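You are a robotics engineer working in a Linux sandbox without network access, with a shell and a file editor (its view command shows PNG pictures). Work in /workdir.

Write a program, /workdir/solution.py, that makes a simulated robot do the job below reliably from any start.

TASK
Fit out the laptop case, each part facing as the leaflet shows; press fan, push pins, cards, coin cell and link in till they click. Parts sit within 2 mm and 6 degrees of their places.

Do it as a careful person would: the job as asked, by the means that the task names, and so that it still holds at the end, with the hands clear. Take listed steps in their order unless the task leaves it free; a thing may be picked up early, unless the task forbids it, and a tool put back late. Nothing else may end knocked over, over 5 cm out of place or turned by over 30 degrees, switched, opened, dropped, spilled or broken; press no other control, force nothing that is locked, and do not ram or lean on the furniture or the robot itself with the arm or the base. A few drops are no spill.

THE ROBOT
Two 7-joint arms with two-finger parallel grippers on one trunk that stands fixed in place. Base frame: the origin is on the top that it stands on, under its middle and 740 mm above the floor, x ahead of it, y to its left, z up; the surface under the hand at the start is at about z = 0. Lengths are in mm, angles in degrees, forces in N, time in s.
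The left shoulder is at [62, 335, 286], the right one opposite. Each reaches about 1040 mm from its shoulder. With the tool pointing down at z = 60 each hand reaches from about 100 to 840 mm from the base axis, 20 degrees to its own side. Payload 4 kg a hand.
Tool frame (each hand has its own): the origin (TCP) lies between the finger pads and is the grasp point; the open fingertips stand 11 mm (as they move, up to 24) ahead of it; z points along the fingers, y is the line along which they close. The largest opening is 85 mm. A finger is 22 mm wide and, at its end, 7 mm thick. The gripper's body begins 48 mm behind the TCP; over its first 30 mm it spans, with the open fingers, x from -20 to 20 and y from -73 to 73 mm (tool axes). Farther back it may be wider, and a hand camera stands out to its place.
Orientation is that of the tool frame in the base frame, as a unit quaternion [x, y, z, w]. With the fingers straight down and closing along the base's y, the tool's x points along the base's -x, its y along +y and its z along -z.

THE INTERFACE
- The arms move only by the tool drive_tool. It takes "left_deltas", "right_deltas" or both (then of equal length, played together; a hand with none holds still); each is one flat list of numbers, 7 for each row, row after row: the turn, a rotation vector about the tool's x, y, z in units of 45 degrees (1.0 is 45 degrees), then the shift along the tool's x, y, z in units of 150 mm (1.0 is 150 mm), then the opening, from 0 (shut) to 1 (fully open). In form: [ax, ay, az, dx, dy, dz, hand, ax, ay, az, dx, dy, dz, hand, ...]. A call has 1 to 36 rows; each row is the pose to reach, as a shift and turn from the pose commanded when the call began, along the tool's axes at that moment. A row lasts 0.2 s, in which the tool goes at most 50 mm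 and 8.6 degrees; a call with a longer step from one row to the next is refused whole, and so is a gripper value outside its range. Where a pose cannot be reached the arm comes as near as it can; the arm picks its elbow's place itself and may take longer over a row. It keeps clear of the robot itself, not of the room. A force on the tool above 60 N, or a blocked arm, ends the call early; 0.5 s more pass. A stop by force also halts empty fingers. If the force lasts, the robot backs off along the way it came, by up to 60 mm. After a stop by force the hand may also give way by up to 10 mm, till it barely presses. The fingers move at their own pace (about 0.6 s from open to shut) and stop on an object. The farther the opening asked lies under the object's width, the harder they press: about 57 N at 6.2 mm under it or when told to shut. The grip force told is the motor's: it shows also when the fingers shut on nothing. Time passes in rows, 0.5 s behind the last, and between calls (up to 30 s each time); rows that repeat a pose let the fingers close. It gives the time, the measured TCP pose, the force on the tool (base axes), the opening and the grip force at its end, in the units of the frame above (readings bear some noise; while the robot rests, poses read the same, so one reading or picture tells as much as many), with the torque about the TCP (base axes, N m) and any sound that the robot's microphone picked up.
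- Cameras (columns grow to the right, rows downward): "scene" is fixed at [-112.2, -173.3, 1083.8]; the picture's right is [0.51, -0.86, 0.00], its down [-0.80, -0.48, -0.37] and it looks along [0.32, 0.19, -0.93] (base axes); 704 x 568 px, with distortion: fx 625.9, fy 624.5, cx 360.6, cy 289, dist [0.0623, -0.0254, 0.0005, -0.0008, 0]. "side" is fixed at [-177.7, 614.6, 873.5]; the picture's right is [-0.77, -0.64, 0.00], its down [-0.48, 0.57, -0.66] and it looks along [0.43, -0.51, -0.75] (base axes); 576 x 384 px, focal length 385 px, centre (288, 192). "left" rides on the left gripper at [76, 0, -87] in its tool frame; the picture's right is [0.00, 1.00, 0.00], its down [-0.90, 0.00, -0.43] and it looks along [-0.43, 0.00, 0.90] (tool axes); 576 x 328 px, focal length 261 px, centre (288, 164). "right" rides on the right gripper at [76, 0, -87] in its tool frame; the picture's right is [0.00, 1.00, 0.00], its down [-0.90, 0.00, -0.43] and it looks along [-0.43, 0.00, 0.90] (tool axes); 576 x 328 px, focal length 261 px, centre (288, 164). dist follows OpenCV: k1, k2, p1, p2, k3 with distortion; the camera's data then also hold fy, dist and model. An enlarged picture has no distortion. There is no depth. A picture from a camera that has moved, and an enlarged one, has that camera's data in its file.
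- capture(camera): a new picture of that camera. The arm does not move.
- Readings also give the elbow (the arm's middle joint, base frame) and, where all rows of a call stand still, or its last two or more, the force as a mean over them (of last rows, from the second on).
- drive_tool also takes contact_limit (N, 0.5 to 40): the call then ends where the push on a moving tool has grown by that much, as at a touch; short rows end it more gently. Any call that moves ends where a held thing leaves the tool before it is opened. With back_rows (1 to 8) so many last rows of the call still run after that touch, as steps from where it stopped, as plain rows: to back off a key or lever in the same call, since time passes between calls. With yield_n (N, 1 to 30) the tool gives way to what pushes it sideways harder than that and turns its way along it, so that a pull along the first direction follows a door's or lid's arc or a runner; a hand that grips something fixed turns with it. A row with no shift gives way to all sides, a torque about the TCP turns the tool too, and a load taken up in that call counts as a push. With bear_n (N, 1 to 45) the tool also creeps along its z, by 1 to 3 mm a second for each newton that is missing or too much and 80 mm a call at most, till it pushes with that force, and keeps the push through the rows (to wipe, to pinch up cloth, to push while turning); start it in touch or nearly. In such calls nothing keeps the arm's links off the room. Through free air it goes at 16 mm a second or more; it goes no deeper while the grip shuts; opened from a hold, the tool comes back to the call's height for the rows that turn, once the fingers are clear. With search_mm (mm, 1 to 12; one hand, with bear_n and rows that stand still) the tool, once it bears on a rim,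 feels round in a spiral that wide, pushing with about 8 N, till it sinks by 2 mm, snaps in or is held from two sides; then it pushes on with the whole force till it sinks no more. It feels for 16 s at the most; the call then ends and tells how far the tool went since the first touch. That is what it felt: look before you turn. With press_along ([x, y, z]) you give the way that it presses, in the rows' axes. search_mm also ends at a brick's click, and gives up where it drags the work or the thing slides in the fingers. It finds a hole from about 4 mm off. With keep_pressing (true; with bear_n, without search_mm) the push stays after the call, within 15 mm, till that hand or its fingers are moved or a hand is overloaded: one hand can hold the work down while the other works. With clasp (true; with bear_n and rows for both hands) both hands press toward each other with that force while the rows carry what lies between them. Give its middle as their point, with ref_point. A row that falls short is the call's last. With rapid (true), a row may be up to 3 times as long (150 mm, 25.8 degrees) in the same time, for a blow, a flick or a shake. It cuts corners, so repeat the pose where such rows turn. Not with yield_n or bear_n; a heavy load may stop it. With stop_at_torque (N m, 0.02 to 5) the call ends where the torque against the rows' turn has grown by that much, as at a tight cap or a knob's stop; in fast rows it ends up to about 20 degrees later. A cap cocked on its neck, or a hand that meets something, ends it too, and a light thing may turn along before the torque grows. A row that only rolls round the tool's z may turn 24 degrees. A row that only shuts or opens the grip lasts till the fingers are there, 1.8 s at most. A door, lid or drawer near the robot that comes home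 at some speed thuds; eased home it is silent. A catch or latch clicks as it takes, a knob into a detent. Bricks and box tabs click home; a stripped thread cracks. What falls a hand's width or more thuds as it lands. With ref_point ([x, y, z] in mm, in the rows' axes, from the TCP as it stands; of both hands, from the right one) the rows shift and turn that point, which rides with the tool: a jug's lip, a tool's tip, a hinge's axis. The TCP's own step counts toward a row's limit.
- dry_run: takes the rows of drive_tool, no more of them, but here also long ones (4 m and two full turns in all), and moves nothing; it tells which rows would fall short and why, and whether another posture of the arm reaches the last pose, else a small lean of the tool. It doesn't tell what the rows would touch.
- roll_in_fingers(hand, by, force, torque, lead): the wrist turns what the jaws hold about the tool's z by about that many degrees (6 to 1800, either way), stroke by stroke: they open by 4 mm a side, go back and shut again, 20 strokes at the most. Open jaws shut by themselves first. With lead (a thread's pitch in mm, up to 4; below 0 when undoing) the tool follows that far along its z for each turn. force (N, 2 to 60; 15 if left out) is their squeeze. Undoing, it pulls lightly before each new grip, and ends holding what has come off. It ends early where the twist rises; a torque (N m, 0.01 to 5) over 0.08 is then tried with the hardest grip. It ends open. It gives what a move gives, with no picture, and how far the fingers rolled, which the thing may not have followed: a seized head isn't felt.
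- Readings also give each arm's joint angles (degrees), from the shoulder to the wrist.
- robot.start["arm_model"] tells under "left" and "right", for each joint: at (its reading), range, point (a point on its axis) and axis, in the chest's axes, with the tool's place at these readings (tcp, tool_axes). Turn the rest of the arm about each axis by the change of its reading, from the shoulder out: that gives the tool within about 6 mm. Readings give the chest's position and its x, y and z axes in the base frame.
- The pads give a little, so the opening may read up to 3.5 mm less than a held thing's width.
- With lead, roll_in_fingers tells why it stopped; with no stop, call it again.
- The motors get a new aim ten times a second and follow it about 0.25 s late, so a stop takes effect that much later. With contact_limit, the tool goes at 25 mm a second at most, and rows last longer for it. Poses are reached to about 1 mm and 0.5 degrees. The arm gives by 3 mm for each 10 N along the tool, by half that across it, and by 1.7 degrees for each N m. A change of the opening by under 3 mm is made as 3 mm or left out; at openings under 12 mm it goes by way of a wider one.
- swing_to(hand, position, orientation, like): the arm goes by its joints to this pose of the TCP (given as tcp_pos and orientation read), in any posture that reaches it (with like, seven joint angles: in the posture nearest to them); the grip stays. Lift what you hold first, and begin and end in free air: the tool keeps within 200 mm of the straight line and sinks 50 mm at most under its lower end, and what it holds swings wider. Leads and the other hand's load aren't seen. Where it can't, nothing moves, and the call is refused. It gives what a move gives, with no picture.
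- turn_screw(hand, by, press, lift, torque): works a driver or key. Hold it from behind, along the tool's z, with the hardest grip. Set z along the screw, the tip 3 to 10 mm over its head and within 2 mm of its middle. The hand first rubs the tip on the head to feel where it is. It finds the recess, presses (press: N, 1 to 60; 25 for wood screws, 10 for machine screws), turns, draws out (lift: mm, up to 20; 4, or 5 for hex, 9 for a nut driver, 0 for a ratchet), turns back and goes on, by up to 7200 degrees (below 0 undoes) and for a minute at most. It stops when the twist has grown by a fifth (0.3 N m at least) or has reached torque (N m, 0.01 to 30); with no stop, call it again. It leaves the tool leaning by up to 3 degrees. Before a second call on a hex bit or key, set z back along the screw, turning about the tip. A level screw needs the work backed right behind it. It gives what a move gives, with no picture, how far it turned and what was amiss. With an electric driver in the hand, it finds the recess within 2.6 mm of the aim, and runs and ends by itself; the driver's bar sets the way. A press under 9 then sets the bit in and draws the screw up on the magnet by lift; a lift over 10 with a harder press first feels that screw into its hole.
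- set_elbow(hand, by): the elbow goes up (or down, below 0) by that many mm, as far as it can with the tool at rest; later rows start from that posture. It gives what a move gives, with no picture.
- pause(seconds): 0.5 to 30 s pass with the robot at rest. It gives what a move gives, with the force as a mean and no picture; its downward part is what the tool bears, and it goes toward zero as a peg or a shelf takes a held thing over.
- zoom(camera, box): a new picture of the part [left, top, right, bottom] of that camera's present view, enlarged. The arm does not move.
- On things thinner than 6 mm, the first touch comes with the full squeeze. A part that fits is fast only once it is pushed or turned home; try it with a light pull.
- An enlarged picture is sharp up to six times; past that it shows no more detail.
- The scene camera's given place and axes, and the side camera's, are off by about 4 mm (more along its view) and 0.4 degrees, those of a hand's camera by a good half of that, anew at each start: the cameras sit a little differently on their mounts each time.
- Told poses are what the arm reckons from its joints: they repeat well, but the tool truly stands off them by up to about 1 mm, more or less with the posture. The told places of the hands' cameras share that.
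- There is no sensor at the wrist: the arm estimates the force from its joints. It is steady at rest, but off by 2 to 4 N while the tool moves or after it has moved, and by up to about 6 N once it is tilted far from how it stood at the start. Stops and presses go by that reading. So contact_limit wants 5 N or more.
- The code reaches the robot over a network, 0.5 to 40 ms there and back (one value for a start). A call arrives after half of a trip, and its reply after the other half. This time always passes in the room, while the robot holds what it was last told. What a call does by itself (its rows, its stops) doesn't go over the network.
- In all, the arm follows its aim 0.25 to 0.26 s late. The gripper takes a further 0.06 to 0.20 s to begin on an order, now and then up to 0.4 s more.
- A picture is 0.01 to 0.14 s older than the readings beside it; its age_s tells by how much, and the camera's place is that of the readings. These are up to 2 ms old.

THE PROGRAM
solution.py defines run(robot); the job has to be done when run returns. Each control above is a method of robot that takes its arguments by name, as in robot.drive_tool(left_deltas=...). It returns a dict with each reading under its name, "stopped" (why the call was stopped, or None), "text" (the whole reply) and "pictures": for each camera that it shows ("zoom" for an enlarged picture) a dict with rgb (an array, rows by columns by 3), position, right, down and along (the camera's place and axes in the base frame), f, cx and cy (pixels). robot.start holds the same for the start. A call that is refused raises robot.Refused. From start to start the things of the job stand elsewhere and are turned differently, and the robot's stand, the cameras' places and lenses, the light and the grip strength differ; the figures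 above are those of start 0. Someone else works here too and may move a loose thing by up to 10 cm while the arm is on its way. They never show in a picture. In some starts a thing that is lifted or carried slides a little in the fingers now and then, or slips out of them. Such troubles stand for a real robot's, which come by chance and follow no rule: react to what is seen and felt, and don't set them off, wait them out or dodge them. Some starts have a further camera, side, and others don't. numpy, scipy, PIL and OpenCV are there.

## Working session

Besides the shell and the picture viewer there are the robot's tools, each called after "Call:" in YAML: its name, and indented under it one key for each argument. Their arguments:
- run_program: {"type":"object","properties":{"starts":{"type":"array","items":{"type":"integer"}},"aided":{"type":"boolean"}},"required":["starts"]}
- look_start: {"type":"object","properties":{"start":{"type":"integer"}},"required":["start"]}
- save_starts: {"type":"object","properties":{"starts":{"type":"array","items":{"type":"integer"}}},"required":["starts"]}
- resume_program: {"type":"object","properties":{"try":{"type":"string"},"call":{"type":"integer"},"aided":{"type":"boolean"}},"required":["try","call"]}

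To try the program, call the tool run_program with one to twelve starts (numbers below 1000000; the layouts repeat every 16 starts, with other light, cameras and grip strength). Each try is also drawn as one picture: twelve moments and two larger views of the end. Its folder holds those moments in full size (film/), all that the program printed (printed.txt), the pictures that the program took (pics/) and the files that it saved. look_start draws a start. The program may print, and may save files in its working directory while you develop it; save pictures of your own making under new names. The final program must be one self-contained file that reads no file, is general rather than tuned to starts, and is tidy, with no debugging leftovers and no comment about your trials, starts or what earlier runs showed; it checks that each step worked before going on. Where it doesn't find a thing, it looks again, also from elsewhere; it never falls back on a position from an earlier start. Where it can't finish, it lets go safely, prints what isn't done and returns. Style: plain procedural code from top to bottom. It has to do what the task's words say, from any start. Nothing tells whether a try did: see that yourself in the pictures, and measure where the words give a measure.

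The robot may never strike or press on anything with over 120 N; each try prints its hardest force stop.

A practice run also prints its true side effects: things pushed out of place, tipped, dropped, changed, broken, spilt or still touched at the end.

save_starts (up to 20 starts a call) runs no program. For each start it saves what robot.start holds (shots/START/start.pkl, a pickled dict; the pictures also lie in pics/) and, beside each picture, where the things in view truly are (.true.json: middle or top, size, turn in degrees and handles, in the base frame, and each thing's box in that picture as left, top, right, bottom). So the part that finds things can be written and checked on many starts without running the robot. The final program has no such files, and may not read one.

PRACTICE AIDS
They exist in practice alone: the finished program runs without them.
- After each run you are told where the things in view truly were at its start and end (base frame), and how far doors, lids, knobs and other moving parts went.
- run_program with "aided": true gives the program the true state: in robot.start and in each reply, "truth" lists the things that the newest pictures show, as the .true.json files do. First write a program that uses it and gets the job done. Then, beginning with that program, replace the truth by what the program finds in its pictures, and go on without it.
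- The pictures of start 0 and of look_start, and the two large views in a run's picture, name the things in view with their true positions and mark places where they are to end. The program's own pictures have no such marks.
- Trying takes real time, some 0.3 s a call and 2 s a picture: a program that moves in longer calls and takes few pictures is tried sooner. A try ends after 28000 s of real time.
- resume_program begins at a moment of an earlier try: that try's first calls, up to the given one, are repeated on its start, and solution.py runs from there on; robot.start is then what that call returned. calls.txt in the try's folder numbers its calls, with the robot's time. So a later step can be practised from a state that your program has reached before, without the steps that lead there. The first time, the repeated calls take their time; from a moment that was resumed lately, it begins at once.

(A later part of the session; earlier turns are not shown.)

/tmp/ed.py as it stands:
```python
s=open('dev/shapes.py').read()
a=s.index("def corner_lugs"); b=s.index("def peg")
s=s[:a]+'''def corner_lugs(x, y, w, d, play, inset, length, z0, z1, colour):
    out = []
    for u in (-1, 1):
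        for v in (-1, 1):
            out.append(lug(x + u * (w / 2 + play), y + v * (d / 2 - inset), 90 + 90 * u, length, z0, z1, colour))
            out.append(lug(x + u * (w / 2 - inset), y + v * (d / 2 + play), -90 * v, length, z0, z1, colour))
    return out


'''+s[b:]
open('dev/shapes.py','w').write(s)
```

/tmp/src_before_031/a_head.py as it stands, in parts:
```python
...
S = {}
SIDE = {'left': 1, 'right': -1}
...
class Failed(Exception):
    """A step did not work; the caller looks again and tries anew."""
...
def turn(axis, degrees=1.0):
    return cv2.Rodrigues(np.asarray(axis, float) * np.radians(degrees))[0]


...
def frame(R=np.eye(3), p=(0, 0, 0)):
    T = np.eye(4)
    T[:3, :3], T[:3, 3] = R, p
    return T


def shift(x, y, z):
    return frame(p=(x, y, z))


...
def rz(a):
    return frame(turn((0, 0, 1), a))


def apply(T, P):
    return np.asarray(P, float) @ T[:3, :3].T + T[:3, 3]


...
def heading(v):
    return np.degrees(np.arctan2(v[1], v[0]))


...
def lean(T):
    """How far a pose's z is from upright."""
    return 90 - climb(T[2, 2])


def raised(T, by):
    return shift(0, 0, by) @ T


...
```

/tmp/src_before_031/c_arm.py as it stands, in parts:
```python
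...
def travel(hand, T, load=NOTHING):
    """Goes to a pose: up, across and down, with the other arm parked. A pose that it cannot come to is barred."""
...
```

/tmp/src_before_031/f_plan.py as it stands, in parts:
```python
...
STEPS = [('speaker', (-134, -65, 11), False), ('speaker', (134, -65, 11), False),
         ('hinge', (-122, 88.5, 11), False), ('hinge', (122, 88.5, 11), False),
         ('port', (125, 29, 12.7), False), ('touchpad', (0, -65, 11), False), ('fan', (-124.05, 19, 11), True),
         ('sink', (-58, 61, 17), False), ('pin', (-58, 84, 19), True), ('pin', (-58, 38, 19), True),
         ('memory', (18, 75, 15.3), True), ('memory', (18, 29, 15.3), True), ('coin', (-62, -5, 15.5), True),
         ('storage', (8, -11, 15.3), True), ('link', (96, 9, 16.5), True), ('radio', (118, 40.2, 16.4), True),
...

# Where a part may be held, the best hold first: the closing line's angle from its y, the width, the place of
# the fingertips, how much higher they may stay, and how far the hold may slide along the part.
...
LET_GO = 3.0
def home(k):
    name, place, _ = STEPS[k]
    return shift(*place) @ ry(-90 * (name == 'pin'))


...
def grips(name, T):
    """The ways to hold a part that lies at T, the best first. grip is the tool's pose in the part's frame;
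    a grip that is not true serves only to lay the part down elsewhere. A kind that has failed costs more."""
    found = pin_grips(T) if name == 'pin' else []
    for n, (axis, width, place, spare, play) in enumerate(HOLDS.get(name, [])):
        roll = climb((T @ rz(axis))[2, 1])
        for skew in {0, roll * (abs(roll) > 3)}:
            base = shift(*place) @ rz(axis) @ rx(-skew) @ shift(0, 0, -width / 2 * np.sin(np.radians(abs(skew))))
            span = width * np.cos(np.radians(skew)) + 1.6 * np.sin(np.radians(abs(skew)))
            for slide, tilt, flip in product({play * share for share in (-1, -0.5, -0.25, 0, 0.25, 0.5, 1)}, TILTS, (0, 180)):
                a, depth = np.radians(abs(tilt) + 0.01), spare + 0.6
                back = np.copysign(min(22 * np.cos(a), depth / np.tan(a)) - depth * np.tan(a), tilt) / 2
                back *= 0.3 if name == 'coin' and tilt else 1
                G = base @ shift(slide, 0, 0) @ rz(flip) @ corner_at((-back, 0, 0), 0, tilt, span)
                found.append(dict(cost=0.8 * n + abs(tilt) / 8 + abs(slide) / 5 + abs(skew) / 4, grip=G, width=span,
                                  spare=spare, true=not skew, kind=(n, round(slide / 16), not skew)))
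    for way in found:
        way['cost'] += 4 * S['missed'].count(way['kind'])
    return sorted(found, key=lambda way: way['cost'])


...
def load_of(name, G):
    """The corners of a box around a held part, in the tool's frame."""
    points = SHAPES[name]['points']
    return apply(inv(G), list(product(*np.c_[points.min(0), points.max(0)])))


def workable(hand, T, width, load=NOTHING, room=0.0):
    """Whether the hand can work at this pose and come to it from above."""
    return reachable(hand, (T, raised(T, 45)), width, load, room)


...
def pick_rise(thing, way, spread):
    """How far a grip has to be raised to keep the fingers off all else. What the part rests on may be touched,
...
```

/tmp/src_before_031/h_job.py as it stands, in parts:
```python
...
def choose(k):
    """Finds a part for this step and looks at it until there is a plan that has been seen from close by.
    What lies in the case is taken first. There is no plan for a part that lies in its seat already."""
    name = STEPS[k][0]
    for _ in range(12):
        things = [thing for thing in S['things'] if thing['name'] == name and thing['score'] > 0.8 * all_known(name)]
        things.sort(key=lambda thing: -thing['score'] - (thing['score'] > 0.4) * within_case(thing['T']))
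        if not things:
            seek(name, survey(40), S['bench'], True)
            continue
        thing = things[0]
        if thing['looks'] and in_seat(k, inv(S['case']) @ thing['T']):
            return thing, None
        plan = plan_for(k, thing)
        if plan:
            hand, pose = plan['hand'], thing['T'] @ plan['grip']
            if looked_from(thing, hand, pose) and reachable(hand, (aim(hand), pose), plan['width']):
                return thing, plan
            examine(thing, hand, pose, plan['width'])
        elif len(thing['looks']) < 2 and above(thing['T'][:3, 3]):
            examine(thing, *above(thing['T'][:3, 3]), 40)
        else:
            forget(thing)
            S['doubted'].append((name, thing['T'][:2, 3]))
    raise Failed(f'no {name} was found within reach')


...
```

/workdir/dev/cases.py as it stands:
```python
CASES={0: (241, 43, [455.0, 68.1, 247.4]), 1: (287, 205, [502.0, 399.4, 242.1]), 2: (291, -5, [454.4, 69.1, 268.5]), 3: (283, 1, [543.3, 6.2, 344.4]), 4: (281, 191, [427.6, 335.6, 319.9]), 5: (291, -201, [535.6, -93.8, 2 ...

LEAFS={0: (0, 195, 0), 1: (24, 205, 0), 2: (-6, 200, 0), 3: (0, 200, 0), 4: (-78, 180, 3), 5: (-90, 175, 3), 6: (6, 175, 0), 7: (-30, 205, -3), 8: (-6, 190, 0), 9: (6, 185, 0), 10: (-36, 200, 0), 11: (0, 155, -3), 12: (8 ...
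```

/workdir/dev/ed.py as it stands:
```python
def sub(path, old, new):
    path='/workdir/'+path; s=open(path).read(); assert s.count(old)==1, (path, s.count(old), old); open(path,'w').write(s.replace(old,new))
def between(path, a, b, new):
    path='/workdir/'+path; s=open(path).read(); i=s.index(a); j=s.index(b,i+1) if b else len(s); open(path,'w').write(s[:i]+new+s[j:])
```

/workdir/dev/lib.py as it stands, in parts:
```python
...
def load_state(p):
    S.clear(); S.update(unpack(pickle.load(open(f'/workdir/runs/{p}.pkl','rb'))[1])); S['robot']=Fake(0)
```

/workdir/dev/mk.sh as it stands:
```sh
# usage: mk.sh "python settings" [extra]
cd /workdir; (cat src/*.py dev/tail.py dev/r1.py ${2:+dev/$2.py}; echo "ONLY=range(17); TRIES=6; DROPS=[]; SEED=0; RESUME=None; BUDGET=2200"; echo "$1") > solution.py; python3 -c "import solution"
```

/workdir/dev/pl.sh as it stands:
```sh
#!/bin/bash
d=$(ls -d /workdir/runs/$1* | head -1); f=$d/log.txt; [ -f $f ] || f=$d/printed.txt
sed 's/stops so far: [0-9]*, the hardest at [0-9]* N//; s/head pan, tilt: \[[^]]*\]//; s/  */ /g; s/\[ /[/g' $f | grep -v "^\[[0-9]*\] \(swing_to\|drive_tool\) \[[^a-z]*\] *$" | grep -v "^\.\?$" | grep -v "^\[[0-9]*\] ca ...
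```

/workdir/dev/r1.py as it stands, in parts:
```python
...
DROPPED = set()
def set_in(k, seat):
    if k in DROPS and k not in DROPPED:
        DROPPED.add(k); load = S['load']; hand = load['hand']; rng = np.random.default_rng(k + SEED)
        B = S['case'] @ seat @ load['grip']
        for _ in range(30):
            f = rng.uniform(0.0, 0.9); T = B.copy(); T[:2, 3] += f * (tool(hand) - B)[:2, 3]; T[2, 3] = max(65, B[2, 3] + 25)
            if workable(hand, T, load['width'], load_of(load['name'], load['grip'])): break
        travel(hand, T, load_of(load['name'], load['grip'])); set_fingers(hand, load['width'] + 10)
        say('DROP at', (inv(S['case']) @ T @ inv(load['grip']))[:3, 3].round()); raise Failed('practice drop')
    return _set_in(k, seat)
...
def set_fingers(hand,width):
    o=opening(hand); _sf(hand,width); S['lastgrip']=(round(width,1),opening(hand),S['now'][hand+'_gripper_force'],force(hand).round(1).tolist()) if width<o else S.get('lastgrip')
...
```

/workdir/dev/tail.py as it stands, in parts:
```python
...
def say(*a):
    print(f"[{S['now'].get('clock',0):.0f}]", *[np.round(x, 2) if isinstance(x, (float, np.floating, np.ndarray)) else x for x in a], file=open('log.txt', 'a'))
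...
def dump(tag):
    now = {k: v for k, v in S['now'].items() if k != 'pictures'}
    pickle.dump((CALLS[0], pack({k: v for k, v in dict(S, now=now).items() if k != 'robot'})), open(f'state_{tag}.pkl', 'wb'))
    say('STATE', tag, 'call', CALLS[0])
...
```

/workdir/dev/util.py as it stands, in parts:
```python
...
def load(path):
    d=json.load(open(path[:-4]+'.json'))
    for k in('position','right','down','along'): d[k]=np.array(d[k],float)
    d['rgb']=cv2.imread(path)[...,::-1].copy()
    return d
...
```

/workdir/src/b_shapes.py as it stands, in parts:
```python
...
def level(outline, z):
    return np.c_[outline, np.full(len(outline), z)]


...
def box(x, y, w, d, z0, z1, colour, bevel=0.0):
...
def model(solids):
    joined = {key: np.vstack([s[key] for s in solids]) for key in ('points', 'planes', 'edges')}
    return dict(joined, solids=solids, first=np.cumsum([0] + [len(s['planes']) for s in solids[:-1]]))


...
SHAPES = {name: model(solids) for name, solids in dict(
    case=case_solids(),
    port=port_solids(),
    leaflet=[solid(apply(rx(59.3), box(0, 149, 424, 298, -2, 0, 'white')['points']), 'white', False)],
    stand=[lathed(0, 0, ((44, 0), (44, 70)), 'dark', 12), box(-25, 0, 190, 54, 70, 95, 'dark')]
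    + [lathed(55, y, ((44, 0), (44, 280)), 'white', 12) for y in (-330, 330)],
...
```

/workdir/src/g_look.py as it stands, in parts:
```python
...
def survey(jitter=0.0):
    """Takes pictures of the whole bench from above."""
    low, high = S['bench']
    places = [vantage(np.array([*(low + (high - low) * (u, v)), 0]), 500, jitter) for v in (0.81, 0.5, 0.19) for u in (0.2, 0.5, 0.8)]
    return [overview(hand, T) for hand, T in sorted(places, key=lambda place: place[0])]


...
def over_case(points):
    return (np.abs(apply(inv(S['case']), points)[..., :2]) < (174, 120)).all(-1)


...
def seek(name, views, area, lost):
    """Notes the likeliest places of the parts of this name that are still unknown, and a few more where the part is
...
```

View /tmp/a.png

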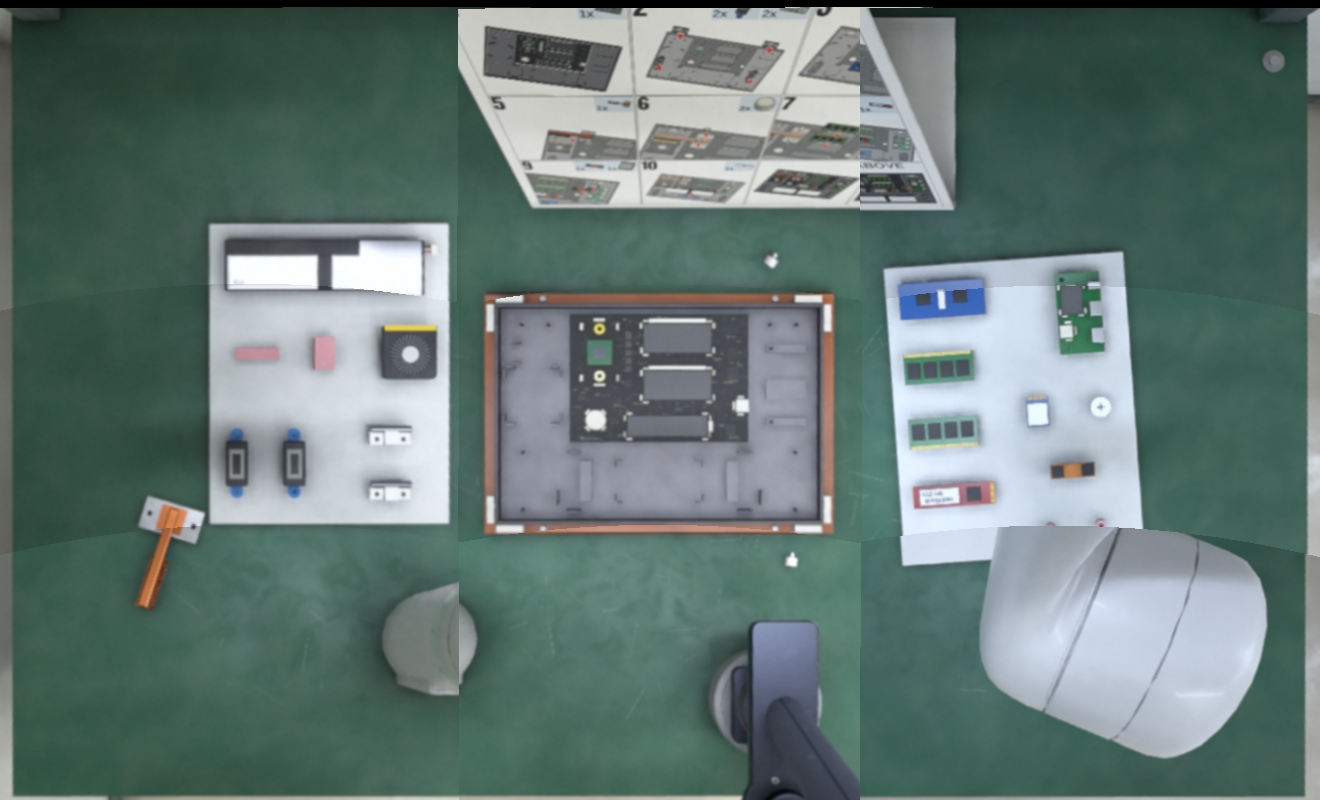

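```bash
cd /workdir; cat > dev/c1.py <<'P'
exec(open('/workdir/dev/lib.py').read())
load_state('030_start28/state_0'); ALL=[dict(t) for t in S['things'] if t['score']>0.6]
X0,Y0,R=60,-450,0.5
gx,gy=np.meshgrid(np.arange(X0,520,R),np.arange(Y0,620,R),indexing='ij')
def stamp(H,shape,T):
    P=apply(T,shape['points']); lo,hi=((P[:,:2].min(0)-(X0,Y0))/R).astype(int).clip(0),((P[:,:2].max(0)-(X0,Y0))/R).astype(int)+2
    for s in shape['solids']:
        Q=apply(T,s['points']); m=np.zeros(H.shape,np.uint8)
        cv2.fillConvexPoly(m,cv2.convexHull(np.round((Q[:,:2]-(X0,Y0))/R)[:,::-1].astype(np.int32)),1)
        H[m>0]=np.maximum(H[m>0],Q[:,2].max())
G0=np.zeros(gx.shape,np.float32)
stamp(G0,model([box(326,431,300,240,0,6,'')]),np.eye(4)); stamp(G0,model([box(0,0,300,240,0,6,'')]),shift(292,-255,0)@rz(4))
for t in ALL:
    if t['T'][2,3]>10 and t['name']!='pin':
        w,d=np.ptp(SHAPES[t['name']]['points'],axis=0)[:2]; stamp(G0,model([box(0,0,.6*w,.6*d,0,13,'')]),shift(*t['T'][:2,3],0)@rz(heading(t['T'][:,0])))
H0=G0.copy(); stamp(H0,SHAPES['case'],S['case'])
def at(H,P): return H[tuple(((P[:,:2]-(X0,Y0))/R+.5).astype(int).clip(0,np.array(H.shape)-1).T)]
def ground_under(thing,points): return np.where(over_case(points),0,at(G0,points))
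def under(name):
    out=[]
    for s in SHAPES[name]['solids']:
        lo,hi=s['points'].min(0),s['points'].max(0)
        g=np.stack(np.meshgrid(*[np.linspace(a,b,int((b-a)/1.2)+2) for a,b in zip(lo[:2],hi[:2])]),-1).reshape(-1,2)
        P=level(g,(lo[2]+hi[2])/2); P=P[(P@s['planes'][:,:3].T+s['planes'][:,3]).max(1)<.3]; P[:,2]=lo[2]
        if lo[2]<.5 or name=='sink': out+=[P,s['points']]
    return np.vstack(out)
def rest(name,H,xy,yaw,rng):
    P=U[name]; c=np.array([-35,0,1.]) if name=='sink' else (P.min(0)+P.max(0))/2*(1,1,0)+(0,0,2)
    def pose(a):
        T=shift(*xy,0)@frame(turn((a[0],a[1],0)))@rz(yaw)@shift(*-c); Q=apply(T,P); z=(at(H,Q)-Q[:,2]).max(); return z,raised(T,z)
    a=np.zeros(2); z,T=pose(a)
    for it in range(160):
        b=a+rng.normal(0,3 if it<110 else .6,2); zb,Tb=pose(b)
        if zb<z-1e-3 and norm(b)<60: a,z,T=b,zb,Tb
    return T
U={n:under(n) for n in SHAPES if n not in('case','leaflet','stand')}
def cases(n=40):
    rng=np.random.default_rng(1); things=list(ALL); H=H0.copy(); S['placed']={}
    for k,(name,_,_) in enumerate(STEPS):
        src=next(t for t in things if t['name']==name); things=[t for t in things if t is not src]
        if name!='pin':
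            Hk=H.copy()
            for t in things:
                if t['name']!='pin': stamp(Hk,SHAPES[t['name']],t['T'])
            seat=S['case']@home(k)
            for i in range(n):
                f=rng.uniform(.03,1); xy=(src['T']+f*(seat-src['T']))[:2,3]+rng.normal(0,25,2)*np.sin(np.pi*f)+rng.normal(0,2,2)
                dy=(heading(seat[:,0])-heading(src['T'][:,0])+180)%360-180
                yield k,name,rest(name,Hk,xy,heading(src['T'][:,0])+f*dy+rng.normal(0,12),rng),things
        S['placed'][k]=home(k); stamp(H,SHAPES[name],S['case']@home(k))
if __name__=='__main__':
    f='/workdir/dev/drops.pkl'
    if not os.path.exists(f): pickle.dump([(k,n,T,[dict(name=t['name'],T=t['T'],score=t['score']) for t in th]) for k,n,T,th in cases()],open(f,'wb'))
    res={}; bad=[]
    for i,(k,name,T,things) in enumerate(pickle.load(open(f,'rb'))):
        if len(sys.argv)>1 and name not in sys.argv[1].split(','): continue
        S['placed']={j:home(j) for j in range(k)}; S['things']=things
        thing=dict(name=name,T=T,looks=[],views=[])
        way=next((way for way in grips(name,T) if lean(T@way['grip'])>130 and pick_rise(thing,way,LET_GO+.5)<np.inf and any(workable(h,T@way['grip'],way['width']+8) for h in SIDE)),None)
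        res.setdefault(name,[]).append(way is not None)
        if way is None: bad.append(i); L=inv(S['case'])@T; print('  ',i,name,L[:3,3].round(),'yaw',round(heading(L[:,0])),'lean',round(lean(L)),'up',(inv(L)[:2,2]).round(1),flush=True)
    print({n:'%d/%d'%(sum(v),len(v)) for n,v in res.items()})
P
time timeout 560 python3 dev/c1.py
```

```text
   5 speaker [-142.  -56.   15.] yaw 4 lean 15 up [0.2 0.1]
   9 speaker [-140.  -65.   17.] yaw -1 lean 20 up [ 0.3 -0. ]
   11 speaker [-299.  -69.   14.] yaw 17 lean 50 up [ 0.8 -0. ]
   13 speaker [-194.  -45.    0.] yaw -1 lean 0 up [ 0. -0.]
   15 speaker [-194.  -57.    0.] yaw -1 lean 0 up [ 0. -0.]
   24 speaker [-194.  -80.    0.] yaw 10 lean 0 up [ 0. -0.]
   38 speaker [-195.  -56.    0.] yaw -10 lean 0 up [ 0. -0.]
   160 port [243.  52.  13.] yaw 9 lean 31 up [ 0.5 -0. ]
   164 port [188.  36.   5.] yaw 5 lean 12 up [-0.2  0. ]
   165 port [241.  63.  12.] yaw 3 lean 30 up [0.5 0. ]
   168 port [171.  42.  13.] yaw 2 lean 34 up [-0.6  0. ]
   170 port [212.  55.   3.] yaw 8 lean 9 up [ 0.1 -0. ]
   175 port [225.  50.   9.] yaw 25 lean 23 up [ 0.4 -0. ]
   178 port [194.  42.   5.] yaw -7 lean 11 up [-0.2 -0. ]
   194 port [219.  25.   4.] yaw 0 lean 10 up [0.2 0. ]
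{'speaker': '73/80', 'hinge': '80/80', 'port': '32/40', 'touchpad': '40/40', 'fan': '40/40', 'sink': '40/40', 'memory': '80/80', 'coin': '40/40', 'storage': '40/40', 'link': '40/40', 'radio': '40/40', 'battery': '40/40'}
real	0m58.005s
user	1m42.888s
sys	0m0.162s
```

```bash
cd /workdir; cat > /tmp/e.py <<'P'
exec(open('/workdir/dev/ed.py').read())
F='src/f_plan.py'
between(F,"# Where a part may be held","TILTS = ",'''# Where a part may be held: what the hold costs, the closing line's angle from the part's y, the width, the place of
# the fingertips, how much higher they may stay, and how far the hold may slide along the part. The dear holds are for
# a part that has fallen where its edges cannot be reached.
HOLDS = dict(speaker=[(0, 90, 21.9, (0, 0, 2), 4.2, 12), (4, 0, 44, (0, 0, 4.6), 1.8, 0)],
             hinge=[(0, 90, 39.7, (0, 5, 0), 4, 0), (0.8, 0, 18.7, (0, 4, 1), 2.5, 0)],
             port=[(0, 90, 44, (0, 0, -1), 1.7, 24), (3, 0, 66.6, (16.2, 0, 2.6), 2.8, 4), (4, 0, 13.8, (18, 0, 2.6), 2.8, 0)],
             touchpad=[(0, 0, 40, (0, 0, -1), 1.7, 24)],
             fan=[(0, 0, 52, (0, 0, 2), 4, 12), (0.8, 90, 52, (0, 0, 2), 4, 12)],
             sink=[(0, 0, 10, (-28, 0, 1.5), 2, 0), (0.8, 0, 15.8, (-55, 0, -3), 3, 0)],
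             memory=[(0, 0, 30, (0, 0, -1), 1.7, 20), (0.8, 90, 68, (0, 0, -1), 1.7, 6)],
             coin=[(0.8 * n, axis, 19.8, (0, 0, -1.6), 2.2, 4) for n, axis in enumerate((0, 90, 45, 135))],
             storage=[(0, 0, 22, (0, 0, -1), 1.7, 24), (0.8, 90, 80.1, (0, 0, -1), 1.7, 0)],
             link=[(0, 0, 13.9, (0, 0, -0.2), 2, 12), (0.8, 90, 44, (0, 0, -0.2), 2, 0)],
             radio=[(0, 90, 22.1, (0, 0, -0.9), 1.6, 6), (0.8, 0, 30, (0, 0, -0.9), 1.6, 6)],
             battery=[(0, 0, 53.6, (0, 0, 1), 2.5, 30)])
''')
sub(F,"for n, (axis, width, place, spare, play) in","for n, (cost, axis, width, place, spare, play) in")
sub(F,"dict(cost=0.8 * n + abs(tilt)","dict(cost=cost + abs(tilt)")
sub('dev/c1.py',"        if way is None: bad","        if way is not None and (way['cost']>4.5 or not way['true']): print('  ~',i,name,way['kind'],round(way['cost'],1),'lean',round(lean(T)),(inv(S['case'])@T)[:3,3].round())\n        if way is None: bad")
P
python3 /tmp/e.py; timeout 560 python3 dev/c1.py
```

```text
  ~ 11 speaker (1, 0, True) 5.0 lean 50 [-299.  -69.   14.]
  ~ 33 speaker (0, 0, True) 5.4 lean 20 [-263. -116.   11.]
  ~ 210 touchpad (0, -2, True) 5.8 lean 15 [254.  95.  11.]
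  ~ 417 coin (1, 0, False) 2.9 lean 34 [ 87. -41.  17.]
  ~ 439 coin (3, 0, True) 5.1 lean 13 [141.  80.  17.]
{'speaker': '80/80', 'hinge': '80/80', 'port': '40/40', 'touchpad': '40/40', 'fan': '40/40', 'sink': '40/40', 'memory': '80/80', 'coin': '40/40', 'storage': '40/40', 'link': '40/40', 'radio': '40/40', 'battery': '40/40'}
```

```bash
cd /workdir; cat > /tmp/e.py <<'P'
exec(open('/workdir/dev/ed.py').read())
H='src/h_job.py'
sub(H,'''            seek(name, survey(40), S['bench'], True)
            continue''','''            views = survey(40)
            for lost in (False, True):
                seek(name, views, S['bench'], lost)
            continue''')
P
python3 /tmp/e.py; bash dev/mk.sh "ONLY=[4]; TRIES=5; BUDGET=900; RESUME='030_start28/state_4'
astray=lambda: []"; grep STATE runs/030_start35/log.txt | sed -n 10p;  grep STATE runs/030_start38/log.txt | sed -n 10p
```

```text
[695] STATE 9 call 402
[822] STATE 9 call 456
```

Call:
resume_program:
  try: "030_start28"
  call: 208
  aided: true

```text
start 28: the program ran to its end; ended at 460 s after 53 calls; force stops 0; side effects: none; picture: runs/031_start28/film.png
truly, at the start (base frame, mm): blue touchpad board middle [401.0, -183.0, 15.0], turned -86.0 degrees; long battery pack middle [433.0, 430.0, 16.0], turned -90.0 degrees; laptop speaker middle [237.0, 522.0, 18.0], turned -90.0 degrees; lid hinge middle [265.0, 372.0, 18.0], turned -90.0 degrees; laptop speaker middle [237.0, 466.0, 18.0], turned -90.0 degrees; lid hinge middle [211.0, 372.0, 18.0], turned -90.0 degrees; copper heat sink middle [143.0, 599.0, 6.0], turned -17.0 degrees; green port board middle [388.0, -319.0, 17.0], turned -86.0 degrees; cooling fan middle [345.0, 354.0, 18.0], turned -90.0 degrees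; push pin middle [439.0, -13.0, 6.0], turned -32.0 degrees; push pin middle [139.0, -32.0, 6.0], turned -9.0 degrees; green memory module middle [332.0, -180.0, 15.0], turned -86.0 degrees; green memory module middle [268.0, -185.0, 15.0], turned 94.0 degrees; red storage card middle [206.0, -195.0, 15.0], turned -86.0 degrees; coin cell middle [293.0, -340.0, 15.0], turned -86.0 degrees; radio card middle [289.0, -278.0, 15.0], turned -86.0 degrees
truly, at the end (base frame, mm): blue touchpad board middle [401.0, -183.0, 15.0], turned -86.0 degrees; long battery pack middle [433.0, 430.0, 16.0], turned -90.0 degrees; laptop speaker middle [220.0, -35.0, 16.0], turned -90.0 degrees; lid hinge middle [377.0, 221.0, 16.0], turned -90.0 degrees; laptop speaker middle [220.0, 233.0, 16.0], turned -90.0 degrees; lid hinge middle [377.0, -22.0, 16.0], turned -91.0 degrees; copper heat sink middle [143.0, 599.0, 6.0], turned -17.0 degrees; green port board middle [314.0, -25.0, 17.0], turned -90.0 degrees; cooling fan middle [345.0, 354.0, 18.0], turned -90.0 degrees; push pin middle [439.0, -13.0, 6.0], turned -32.0 degrees; push pin middle [139.0, -32.0, 6.0], turned -9.0 degrees; green memory module middle [332.0, -180.0, 15.0], turned -86.0 degrees; green memory module middle [268.0, -185.0, 15.0], turned 94.0 degrees; red storage card middle [206.0, -195.0, 15.0], turned -86.0 degrees; coin cell middle [293.0, -340.0, 15.0], turned -86.0 degrees; radio card middle [289.0, -278.0, 15.0], turned -86.0 degrees
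not sure: part 7, the fan, sits in its place, but no click was heard
not sure: part 9, the pin, sits in its place, but no click was heard
not sure: part 10, the pin, sits in its place, but no click was heard
not sure: part 11, the memory, sits in its place, but no click was heard
not sure: part 12, the memory, sits in its place, but no click was heard
not sure: part 13, the coin, sits in its place, but no click was heard
not sure: part 14, the storage, sits in its place, but no click was heard
not sure: part 15, the link, sits in its place, but no click was heard
not sure: part 16, the radio, sits in its place, but no click was heard
all parts are in
```

```bash
cd /workdir; bash dev/pl.sh 031 170; bash dev/mk.sh "ONLY=[4]; TRIES=5; BUDGET=1000; RESUME='030_start28/state_4'
astray=lambda: []
_cs=do_step
def do_step(k,seated=False):
    if k==4:
        S['aim']={h:tool(h) for h in SIDE}; S['idle']={'left':True,'right':False}; S['things']=[t for t in S['things'] if t['name']!='port']
        S['grip']={h:opening(h)/85 for h in SIDE}; S['idle']={hand: norm(gap(tool(hand), parking(hand))) < 10 for hand in SIDE}
    return _cs(k,seated)"
```

```text
[371] ====== 4 port
[394] locate 2 port 0.8 [386.5 -319.1 13.7] yaw -86 lean 0.7 moved 1 TRUE(388,-319,17 yaw -86 tilt 0 z[13, 20])
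[394] PLAN right tilt 0 cost 0.37 (0, 0, True) rise 0.0 spread 8.0 
[397] lower short -0.21 lat [-0.39 0.13] F [-0.3, 0.4, 0.9] False
[401] picked 42.0 16.6
[405] swing_to [333.19 -50.91 56.93] [-0.5, -0.1, -1.1] stopped (right hand): the held thing left the tool; the commanded pose is now the measured one
[405] failed: stopped on the way
[420] changes 3 0.077
[420] seek port 0.74(337,-52,15)
[426] locate 5 port 0.78 [336.2 -50. 19.4] yaw -91 lean 6.9 moved 2 TRUE(337,-50,23 yaw -91 tilt 7 z[16, 29])
[426] PLAN left tilt 7 cost 0.04 (0, 0, True) rise 0.0 spread 8.0 
[431] lower short 0.16 lat [-0.32 -0.27] F [-1.1, -0.2, -0.1] False
[434] picked 42.5 16.5
[437] inhand 6 port [-0.7 -0.33 -0.2 1.08 -0.71 -0.15] [0.4]
[441] lower short 1.54 lat [-0.14 -0.08] F [-0.6, -0.2, 2.5] False
[449] CHECK 10 [0.33 0.16 0.72] [0.77 0.85] TRUE(314,-25,17 yaw -90 tilt 0 z[13, 20])
```

Call:
resume_program:
  try: "030_start28"
  call: 232
  aided: true

```text
start 28: the program ran to its end; ended at 1001 s after 259 calls; force stops 0; side effects: none; picture: runs/032_start28/film.png
truly, at the start (base frame, mm): blue touchpad board middle [401.0, -183.0, 15.0], turned -86.0 degrees; long battery pack middle [433.0, 430.0, 16.0], turned -90.0 degrees; laptop speaker middle [237.0, 522.0, 18.0], turned -90.0 degrees; lid hinge middle [265.0, 372.0, 18.0], turned -90.0 degrees; laptop speaker middle [237.0, 466.0, 18.0], turned -90.0 degrees; lid hinge middle [211.0, 372.0, 18.0], turned -90.0 degrees; copper heat sink middle [143.0, 599.0, 6.0], turned -17.0 degrees; green port board middle [388.0, -319.0, 17.0], turned -86.0 degrees; cooling fan middle [345.0, 354.0, 18.0], turned -90.0 degrees; push pin middle [439.0, -13.0, 6.0], turned -32.0 degrees; push pin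 middle [139.0, -32.0, 6.0], turned -9.0 degrees; green memory module middle [332.0, -180.0, 15.0], turned -86.0 degrees; green memory module middle [268.0, -185.0, 15.0], turned 94.0 degrees; red storage card middle [206.0, -195.0, 15.0], turned -86.0 degrees; coin cell middle [293.0, -340.0, 15.0], turned -86.0 degrees; radio card middle [289.0, -278.0, 15.0], turned -86.0 degrees
truly, at the end (base frame, mm): blue touchpad board middle [401.0, -183.0, 15.0], turned -86.0 degrees; long battery pack middle [433.0, 430.0, 16.0], turned -90.0 degrees; laptop speaker middle [220.0, -34.0, 16.0], turned -90.0 degrees; lid hinge middle [377.0, 221.0, 16.0], turned -90.0 degrees; laptop speaker middle [219.0, 234.0, 16.0], turned -90.0 degrees; lid hinge middle [377.0, -22.0, 16.0], turned -90.0 degrees; copper heat sink middle [143.0, 599.0, 6.0], turned -17.0 degrees; green port board middle [252.0, -395.0, 7.0], turned -170.0 degrees; cooling fan middle [345.0, 354.0, 18.0], turned -90.0 degrees; push pin middle [439.0, -13.0, 6.0], turned -32.0 degrees; push pin middle [139.0, -32.0, 6.0], turned -9.0 degrees; green memory module middle [332.0, -180.0, 15.0], turned -86.0 degrees; green memory module middle [268.0, -185.0, 15.0], turned 94.0 degrees; red storage card middle [206.0, -195.0, 15.0], turned -86.0 degrees; coin cell middle [293.0, -340.0, 15.0], turned -86.0 degrees; radio card middle [289.0, -278.0, 15.0], turned -86.0 degrees
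^^^^^^^^^^^^^^^^^^^^^^^^^^^^^^^^^^^^^^^^^^^^^^^^^^^^^^^^^^^^^^^^
        orientation=Rotation.from_matrix(pose[:3, :3]).as_quat().tolist())
        ^^^^^^^^^^^^^^^^^^^^^^^^^^^^^^^^^^^^^^^^^^^^^^^^^^^^^^^^^^^^^^^^^^
  File "solution.py", line 1949, in g
    after(r, *a, **k); return r
    ~~~~~^^^^^^^^^^^^
  File "solution.py", line 2031, in _count
    if r['clock'] > BUDGET: raise RuntimeError('out of time')
                            ^^^^^^^^^^^^^^^^^^^^^^^^^^^^^^^^^
RuntimeError: out of time
```

```bash
cd /workdir; bash dev/pl.sh 032 170
```

```text
[418] ====== 4 port
[474] drive_tool [121.91 -368.19 398.77] [0.6, 0.9, -0.5] heard: thud
[487] seek port
[487] seek port
[513] refused left [-12.9 0.1 -16.3 91.9 -6.5 78.1 -2.1] -> [118. -13. 0. 102. 11. 94. -118.] [421. 272. 392.] [13. 123. 401.] other [-28.6 -15.9 1.1 92.2 0.2 103.5 -0.4]
[556] seek port
[556] seek port
[596] refused left [-6. 0.3 12.2 85.1 -3.5 85.3 -11.8] -> [-90. -16. 0. 92. -0. 104. -0.] [415. 426. 426.] [60. 520. 456.] other [-28.7 -15.8 0.9 92.1 0.3 103.7 -0.3]
[619] seek port
[619] seek port
[691] seek port
[691] seek port
[719] refused left [75.3 -4.3 -7.7 96.6 4.5 89.7 -81.6] -> [126. -5. 0. 97. 13. 97. -125.] [114. 65. 383.] [-19. 104. 396.] other [-28.5 -15.9 1. 92. 0.2 103.7 -0.6]
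[759] seek port
[759] seek port
[784] refused left [-17. 1.8 -19.6 90.6 -9.7 80. 58.5] -> [73. -2. 0. 92. -8. 97. 106.] [421. 262. 392.] [92. 67. 402.] other [-28.7 -15.8 0.9 92.1 0.2 103.7 -0.2]
[834] seek port
[834] seek port
[906] seek port
[906] seek port
[936] refused left [-1.7 1.3 -16.6 88.6 -1.8 81.3 -13.9] -> [96. -11. 0. 98. 4. 94. -95.] [412. 225. 402.] [58. 99. 408.] other [-28.6 -15.7 0.9 92. 0.3 103.7 -0.3]
[979] seek port
[979] seek port
[1001] Traceback (most recent call last):
 File "solution.py", line 2092, in run
 try: _run(robot)
 ~~~~^^^^^^^
 File "solution.py", line 1925, in run
 undone = fit_out()
 File "solution.py", line 1915, in fit_out
 if not do_step(k):
 ~~~~~~~^^^
 File "solution.py", line 2103, in do_step
 return _cs(k,seated)
 File "solution.py", line 2068, in do_step
 say('======', k, STEPS[k][0]); dump(f'{k}b' if seated else k); r = _do_step(k, seated)
 ~~~~~~~~^^^^^^^^^^^
 File "solution.py", line 1888, in do_step
 if not (tried(picture_case, 3) and tried(attempt, 10)):
 ~~~~~^^^^^^^^^^^^^
 File "solution.py", line 2073, in tried
 try: action(); return True
 ~~~~~~^^
 File "solution.py", line 1881, in attempt
 fit_part(k)
 ~~~~~~~~^^^
 File "solution.py", line 1848, in fit_part
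 thing, plan = choose(k)
 ~~~~~~^^^
 File "solution.py", line 1946, in g
 try: r = f(*a, **k)
 ~^^^^^^^^^
 File "solution.py", line 1584, in choose
 views = survey(40)
 File "solution.py", line 1946, in g
 try: r = f(*a, **k)
 ~^^^^^^^^^
 File "solution.py", line 1335, in survey
 return [overview(hand, T) for hand, T in sorted(places, key=lambda place: place[0])]
 ~~~~~~~~^^^^^^^^^
 File "solution.py", line 1303, in overview
 travel(hand, T)
 ~~~~~~^^^^^^^^^
 File "solution.py", line 601, in travel
 there = cross(hand, lifted(hand, T, load), load)
 File "solution.py", line 583, in cross
 swing(hand, pose, q)
 ~~~~~^^^^^^^^^^^^^^^
 File "solution.py", line 2004, in swing
 try: _swing(hand,T,q)
 ~~~~~~^^^^^^^^^^
 File "solution.py", line 484, in swing
 act('swing_to', hand=hand, position=(pose[:3, 3] - S['bias'][hand]).tolist(), like=like.tolist(),
 ~~~^^^^^^^^^^^^^^^^^^^^^^^^^^^^^^^^^^^^^^^^^^^^^^^^^^^^^^^^^^^^^^^^^^^^^^^^^^^^^^^^^^^^^^^^^^^^^^
 orientation=Rotation.from_matrix(pose[:3, :3]).as_quat().tolist())
 ^^^^^^^^^^^^^^^^^^^^^^^^^^^^^^^^^^^^^^^^^^^^^^^^^^^^^^^^^^^^^^^^^^
 File "solution.py", line 1949, in g
 after(r, *a, **k); return r
 ~~~~~^^^^^^^^^^^^
 File "solution.py", line 2031, in _count
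 if r['clock'] > BUDGET: raise RuntimeError('out of time')
 ^^^^^^^^^^^^^^^^^^^^^^^^^^^^^^^^^
RuntimeError: out of time
```

```bash
cd /workdir; cat > /tmp/e.py <<'P'
exec(open('/workdir/dev/ed.py').read())
sub('dev/r1.py','''def set_in(k, seat):
''','''DROPAT = {}
def set_in(k, seat):
    if DROPAT.get(k):
        x, y, yaw = DROPAT[k].pop(0); load = S['load']; hand = load['hand']
        T = S['case'] @ shift(x, y, 33 - SHAPES[load['name']]['points'][:, 2].min()) @ rz(yaw) @ load['grip']
        travel(hand, T, load_of(load['name'], load['grip'])); set_fingers(hand, load['width'] + 10)
        say('DROP at', x, y, yaw); raise Failed('practice drop')
''')
P
python3 /tmp/e.py; bash dev/mk.sh "ONLY=[4]; TRIES=10; BUDGET=1400; RESUME='030_start28/state_4'; DROPAT={4:[(174,40,0),(198,10,3),(222,30,5),(140,-20,20)]}
astray=lambda: []"
```

```text
(no output)
```

Call:
resume_program:
  try: "030_start28"
  call: 208
  aided: true

```text
start 28: the program ran to its end; ended at 753 s after 167 calls; force stops 0; side effects: none; picture: runs/033_start28/film.png
truly, at the start (base frame, mm): blue touchpad board middle [401.0, -183.0, 15.0], turned -86.0 degrees; long battery pack middle [433.0, 430.0, 16.0], turned -90.0 degrees; laptop speaker middle [237.0, 522.0, 18.0], turned -90.0 degrees; lid hinge middle [265.0, 372.0, 18.0], turned -90.0 degrees; laptop speaker middle [237.0, 466.0, 18.0], turned -90.0 degrees; lid hinge middle [211.0, 372.0, 18.0], turned -90.0 degrees; copper heat sink middle [143.0, 599.0, 6.0], turned -17.0 degrees; green port board middle [388.0, -319.0, 17.0], turned -86.0 degrees; cooling fan middle [345.0, 354.0, 18.0], turned -90.0 degrees; push pin middle [439.0, -13.0, 6.0], turned -32.0 degrees; push pin middle [139.0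, -32.0, 6.0], turned -9.0 degrees; green memory module middle [332.0, -180.0, 15.0], turned -86.0 degrees; green memory module middle [268.0, -185.0, 15.0], turned 94.0 degrees; red storage card middle [206.0, -195.0, 15.0], turned -86.0 degrees; coin cell middle [293.0, -340.0, 15.0], turned -86.0 degrees; radio card middle [289.0, -278.0, 15.0], turned -86.0 degrees
truly, at the end (base frame, mm): blue touchpad board middle [401.0, -183.0, 15.0], turned -86.0 degrees; long battery pack middle [433.0, 430.0, 16.0], turned -90.0 degrees; laptop speaker middle [219.0, -35.0, 16.0], turned -90.0 degrees; lid hinge middle [377.0, 221.0, 16.0], turned -90.0 degrees; laptop speaker middle [220.0, 233.0, 16.0], turned -90.0 degrees; lid hinge middle [377.0, -23.0, 16.0], turned -90.0 degrees; copper heat sink middle [143.0, 599.0, 6.0], turned -17.0 degrees; green port board middle [314.0, -25.0, 17.0], turned -90.0 degrees; cooling fan middle [345.0, 354.0, 18.0], turned -90.0 degrees; push pin middle [439.0, -13.0, 6.0], turned -32.0 degrees; push pin middle [139.0, -32.0, 6.0], turned -9.0 degrees; green memory module middle [332.0, -180.0, 15.0], turned -86.0 degrees; green memory module middle [280.0, -185.0, 14.0], turned 104.0 degrees; red storage card middle [206.0, -195.0, 15.0], turned -86.0 degrees; coin cell middle [293.0, -340.0, 15.0], turned -86.0 degrees; radio card middle [289.0, -278.0, 15.0], turned -86.0 degrees
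not sure: part 7, the fan, sits in its place, but no click was heard
not sure: part 9, the pin, sits in its place, but no click was heard
not sure: part 10, the pin, sits in its place, but no click was heard
not sure: part 11, the memory, sits in its place, but no click was heard
not sure: part 12, the memory, sits in its place, but no click was heard
not sure: part 13, the coin, sits in its place, but no click was heard
not sure: part 14, the storage, sits in its place, but no click was heard
not sure: part 15, the link, sits in its place, but no click was heard
not sure: part 16, the radio, sits in its place, but no click was heard
all parts are in
```

```bash
cd /workdir; bash dev/pl.sh 033 170 | head -90
```

```text
[371] ====== 4 port
[393] locate 2 port 0.83 [386.3 -319.2 13. ] yaw -86 lean 0.3 moved 1 TRUE(388,-319,17 yaw -86 tilt 0 z[13, 20])
[393] PLAN right tilt 0 cost 0.38 (0, 0, True) rise 0.0 spread 8.0 
[397] lower short 0.63 lat [-0.01 -0.19] F [-1.0, 0.8, 0.4] False
[400] picked 42.0 17.0
[407] DROP at 174 40 0
[407] failed: practice drop
[421] changes 3 0.108
[421] seek port
[424] changes 4 0.056
[424] seek port 0.32(326,-80,13)
[437] changes 5 0.105
[437] seek port 0.32(326,-80,13)
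[448] changes 6 0.034
[448] seek port 0.32(326,-80,13)
[458] changes 7 0.039
[458] seek port 0.32(326,-80,13)
[473] changes 8 0.024
[473] seek port 0.32(326,-80,13)
[497] changes 9 0.019
[497] seek port 0.32(326,-80,13)
[512] changes 10 0.085
[512] seek port 0.32(326,-80,13)
[515] changes 11 0.008
[515] seek port 0.32(326,-80,13)
[518] refused left [-62.3 -1.9 13.6 91. -7.6 88.9 75.8] -> [-126. -14. 0. 102. -10. 98. 125.] [176. 624. 404.] [-0. 503. 399.] other [-29. -15.9 0.9 92.1 0.1 103.8 -0.3]
[522] changes 12 0.026
[522] seek port 0.32(326,-80,13)
[536] locate 14 port 0.83 [325.8 -72.5 12. ] yaw -90 lean 31.9 moved 7 TRUE(326,-75,15 yaw -90 tilt 32 z[0, 30])
[568] locate 16 port 0.75 [325.8 -73.7 12.4] yaw -90 lean 33.5 moved 1 TRUE(326,-75,15 yaw -90 tilt 32 z[0, 30])
[568] PLAN left tilt 34 cost 3.91 (1, 0, True) rise 0.0 spread 8.0 
[575] lower short -0.31 lat [0.19 0.11] F [-0.7, -1.9, -0.2] False
[578] picked 66.0 17.6
[586] DROP at 198 10 3
[586] failed: practice drop
[594] changes 17 0.107
[594] seek port 0.70(296,-102,-1)
[603] locate 19 port 0.77 [295.1 -100.4 0.2] yaw -86 lean 0.3 moved 2 TRUE(295,-101,4 yaw -86 tilt 0 z[0, 7])
[603] PLAN left tilt 0 cost 3.06 (1, 0, True) rise 0.0 spread 8.0 
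[610] lower short 0.05 lat [0.1 0.43] F [-0.9, -1.7, -0.5] False
[613] picked 66.0 17.9
[617] DROP at 222 30 5
[617] failed: practice drop
[629] changes 20 0.098
[629] seek port 0.83(314,-123,1)
[644] locate 22 port 0.81 [315. -123.8 4.7] yaw -85 lean 11.9 moved 1 TRUE(315,-124,8 yaw -85 tilt 12 z[0, 16])
[644] PLAN left tilt 12 cost 3.06 (1, 0, True) rise 0.0 spread 8.0 
[649] lower short 0.66 lat [0.06 -0.26] F [-0.9, -1.0, 0.2] False
[652] picked 66.0 17.7
[657] DROP at 140 -20 20
[657] failed: practice drop
[664] changes 23 0.065
[664] seek port 0.70(264,-48,5)
[692] locate 25 port 0.64 [265.5 -40.9 19.6] yaw -69 lean 8.8 moved 7 TRUE(266,-41,23 yaw -69 tilt 9 z[12, 35])
[692] PLAN left tilt 9 cost 1.0 (0, 0, True) rise 0.9 spread 8.0 
[725] lower short -0.23 lat [-0.23 0.29] F [-0.4, -1.4, 0.8] False
[728] picked 44.0 21.4
[732] inhand 26 port [0.04 -0.24 -0.05 0.01 0.13 0.1 ] [0.79]
[735] lower short 0.83 lat [0.19 -0.39] F [-0.9, -1.7, 1.9] False
[743] CHECK 30 [0.24 0.29 0.62] [0.77 0.8 ] TRUE(314,-25,17 yaw -90 tilt 0 z[13, 20])
```

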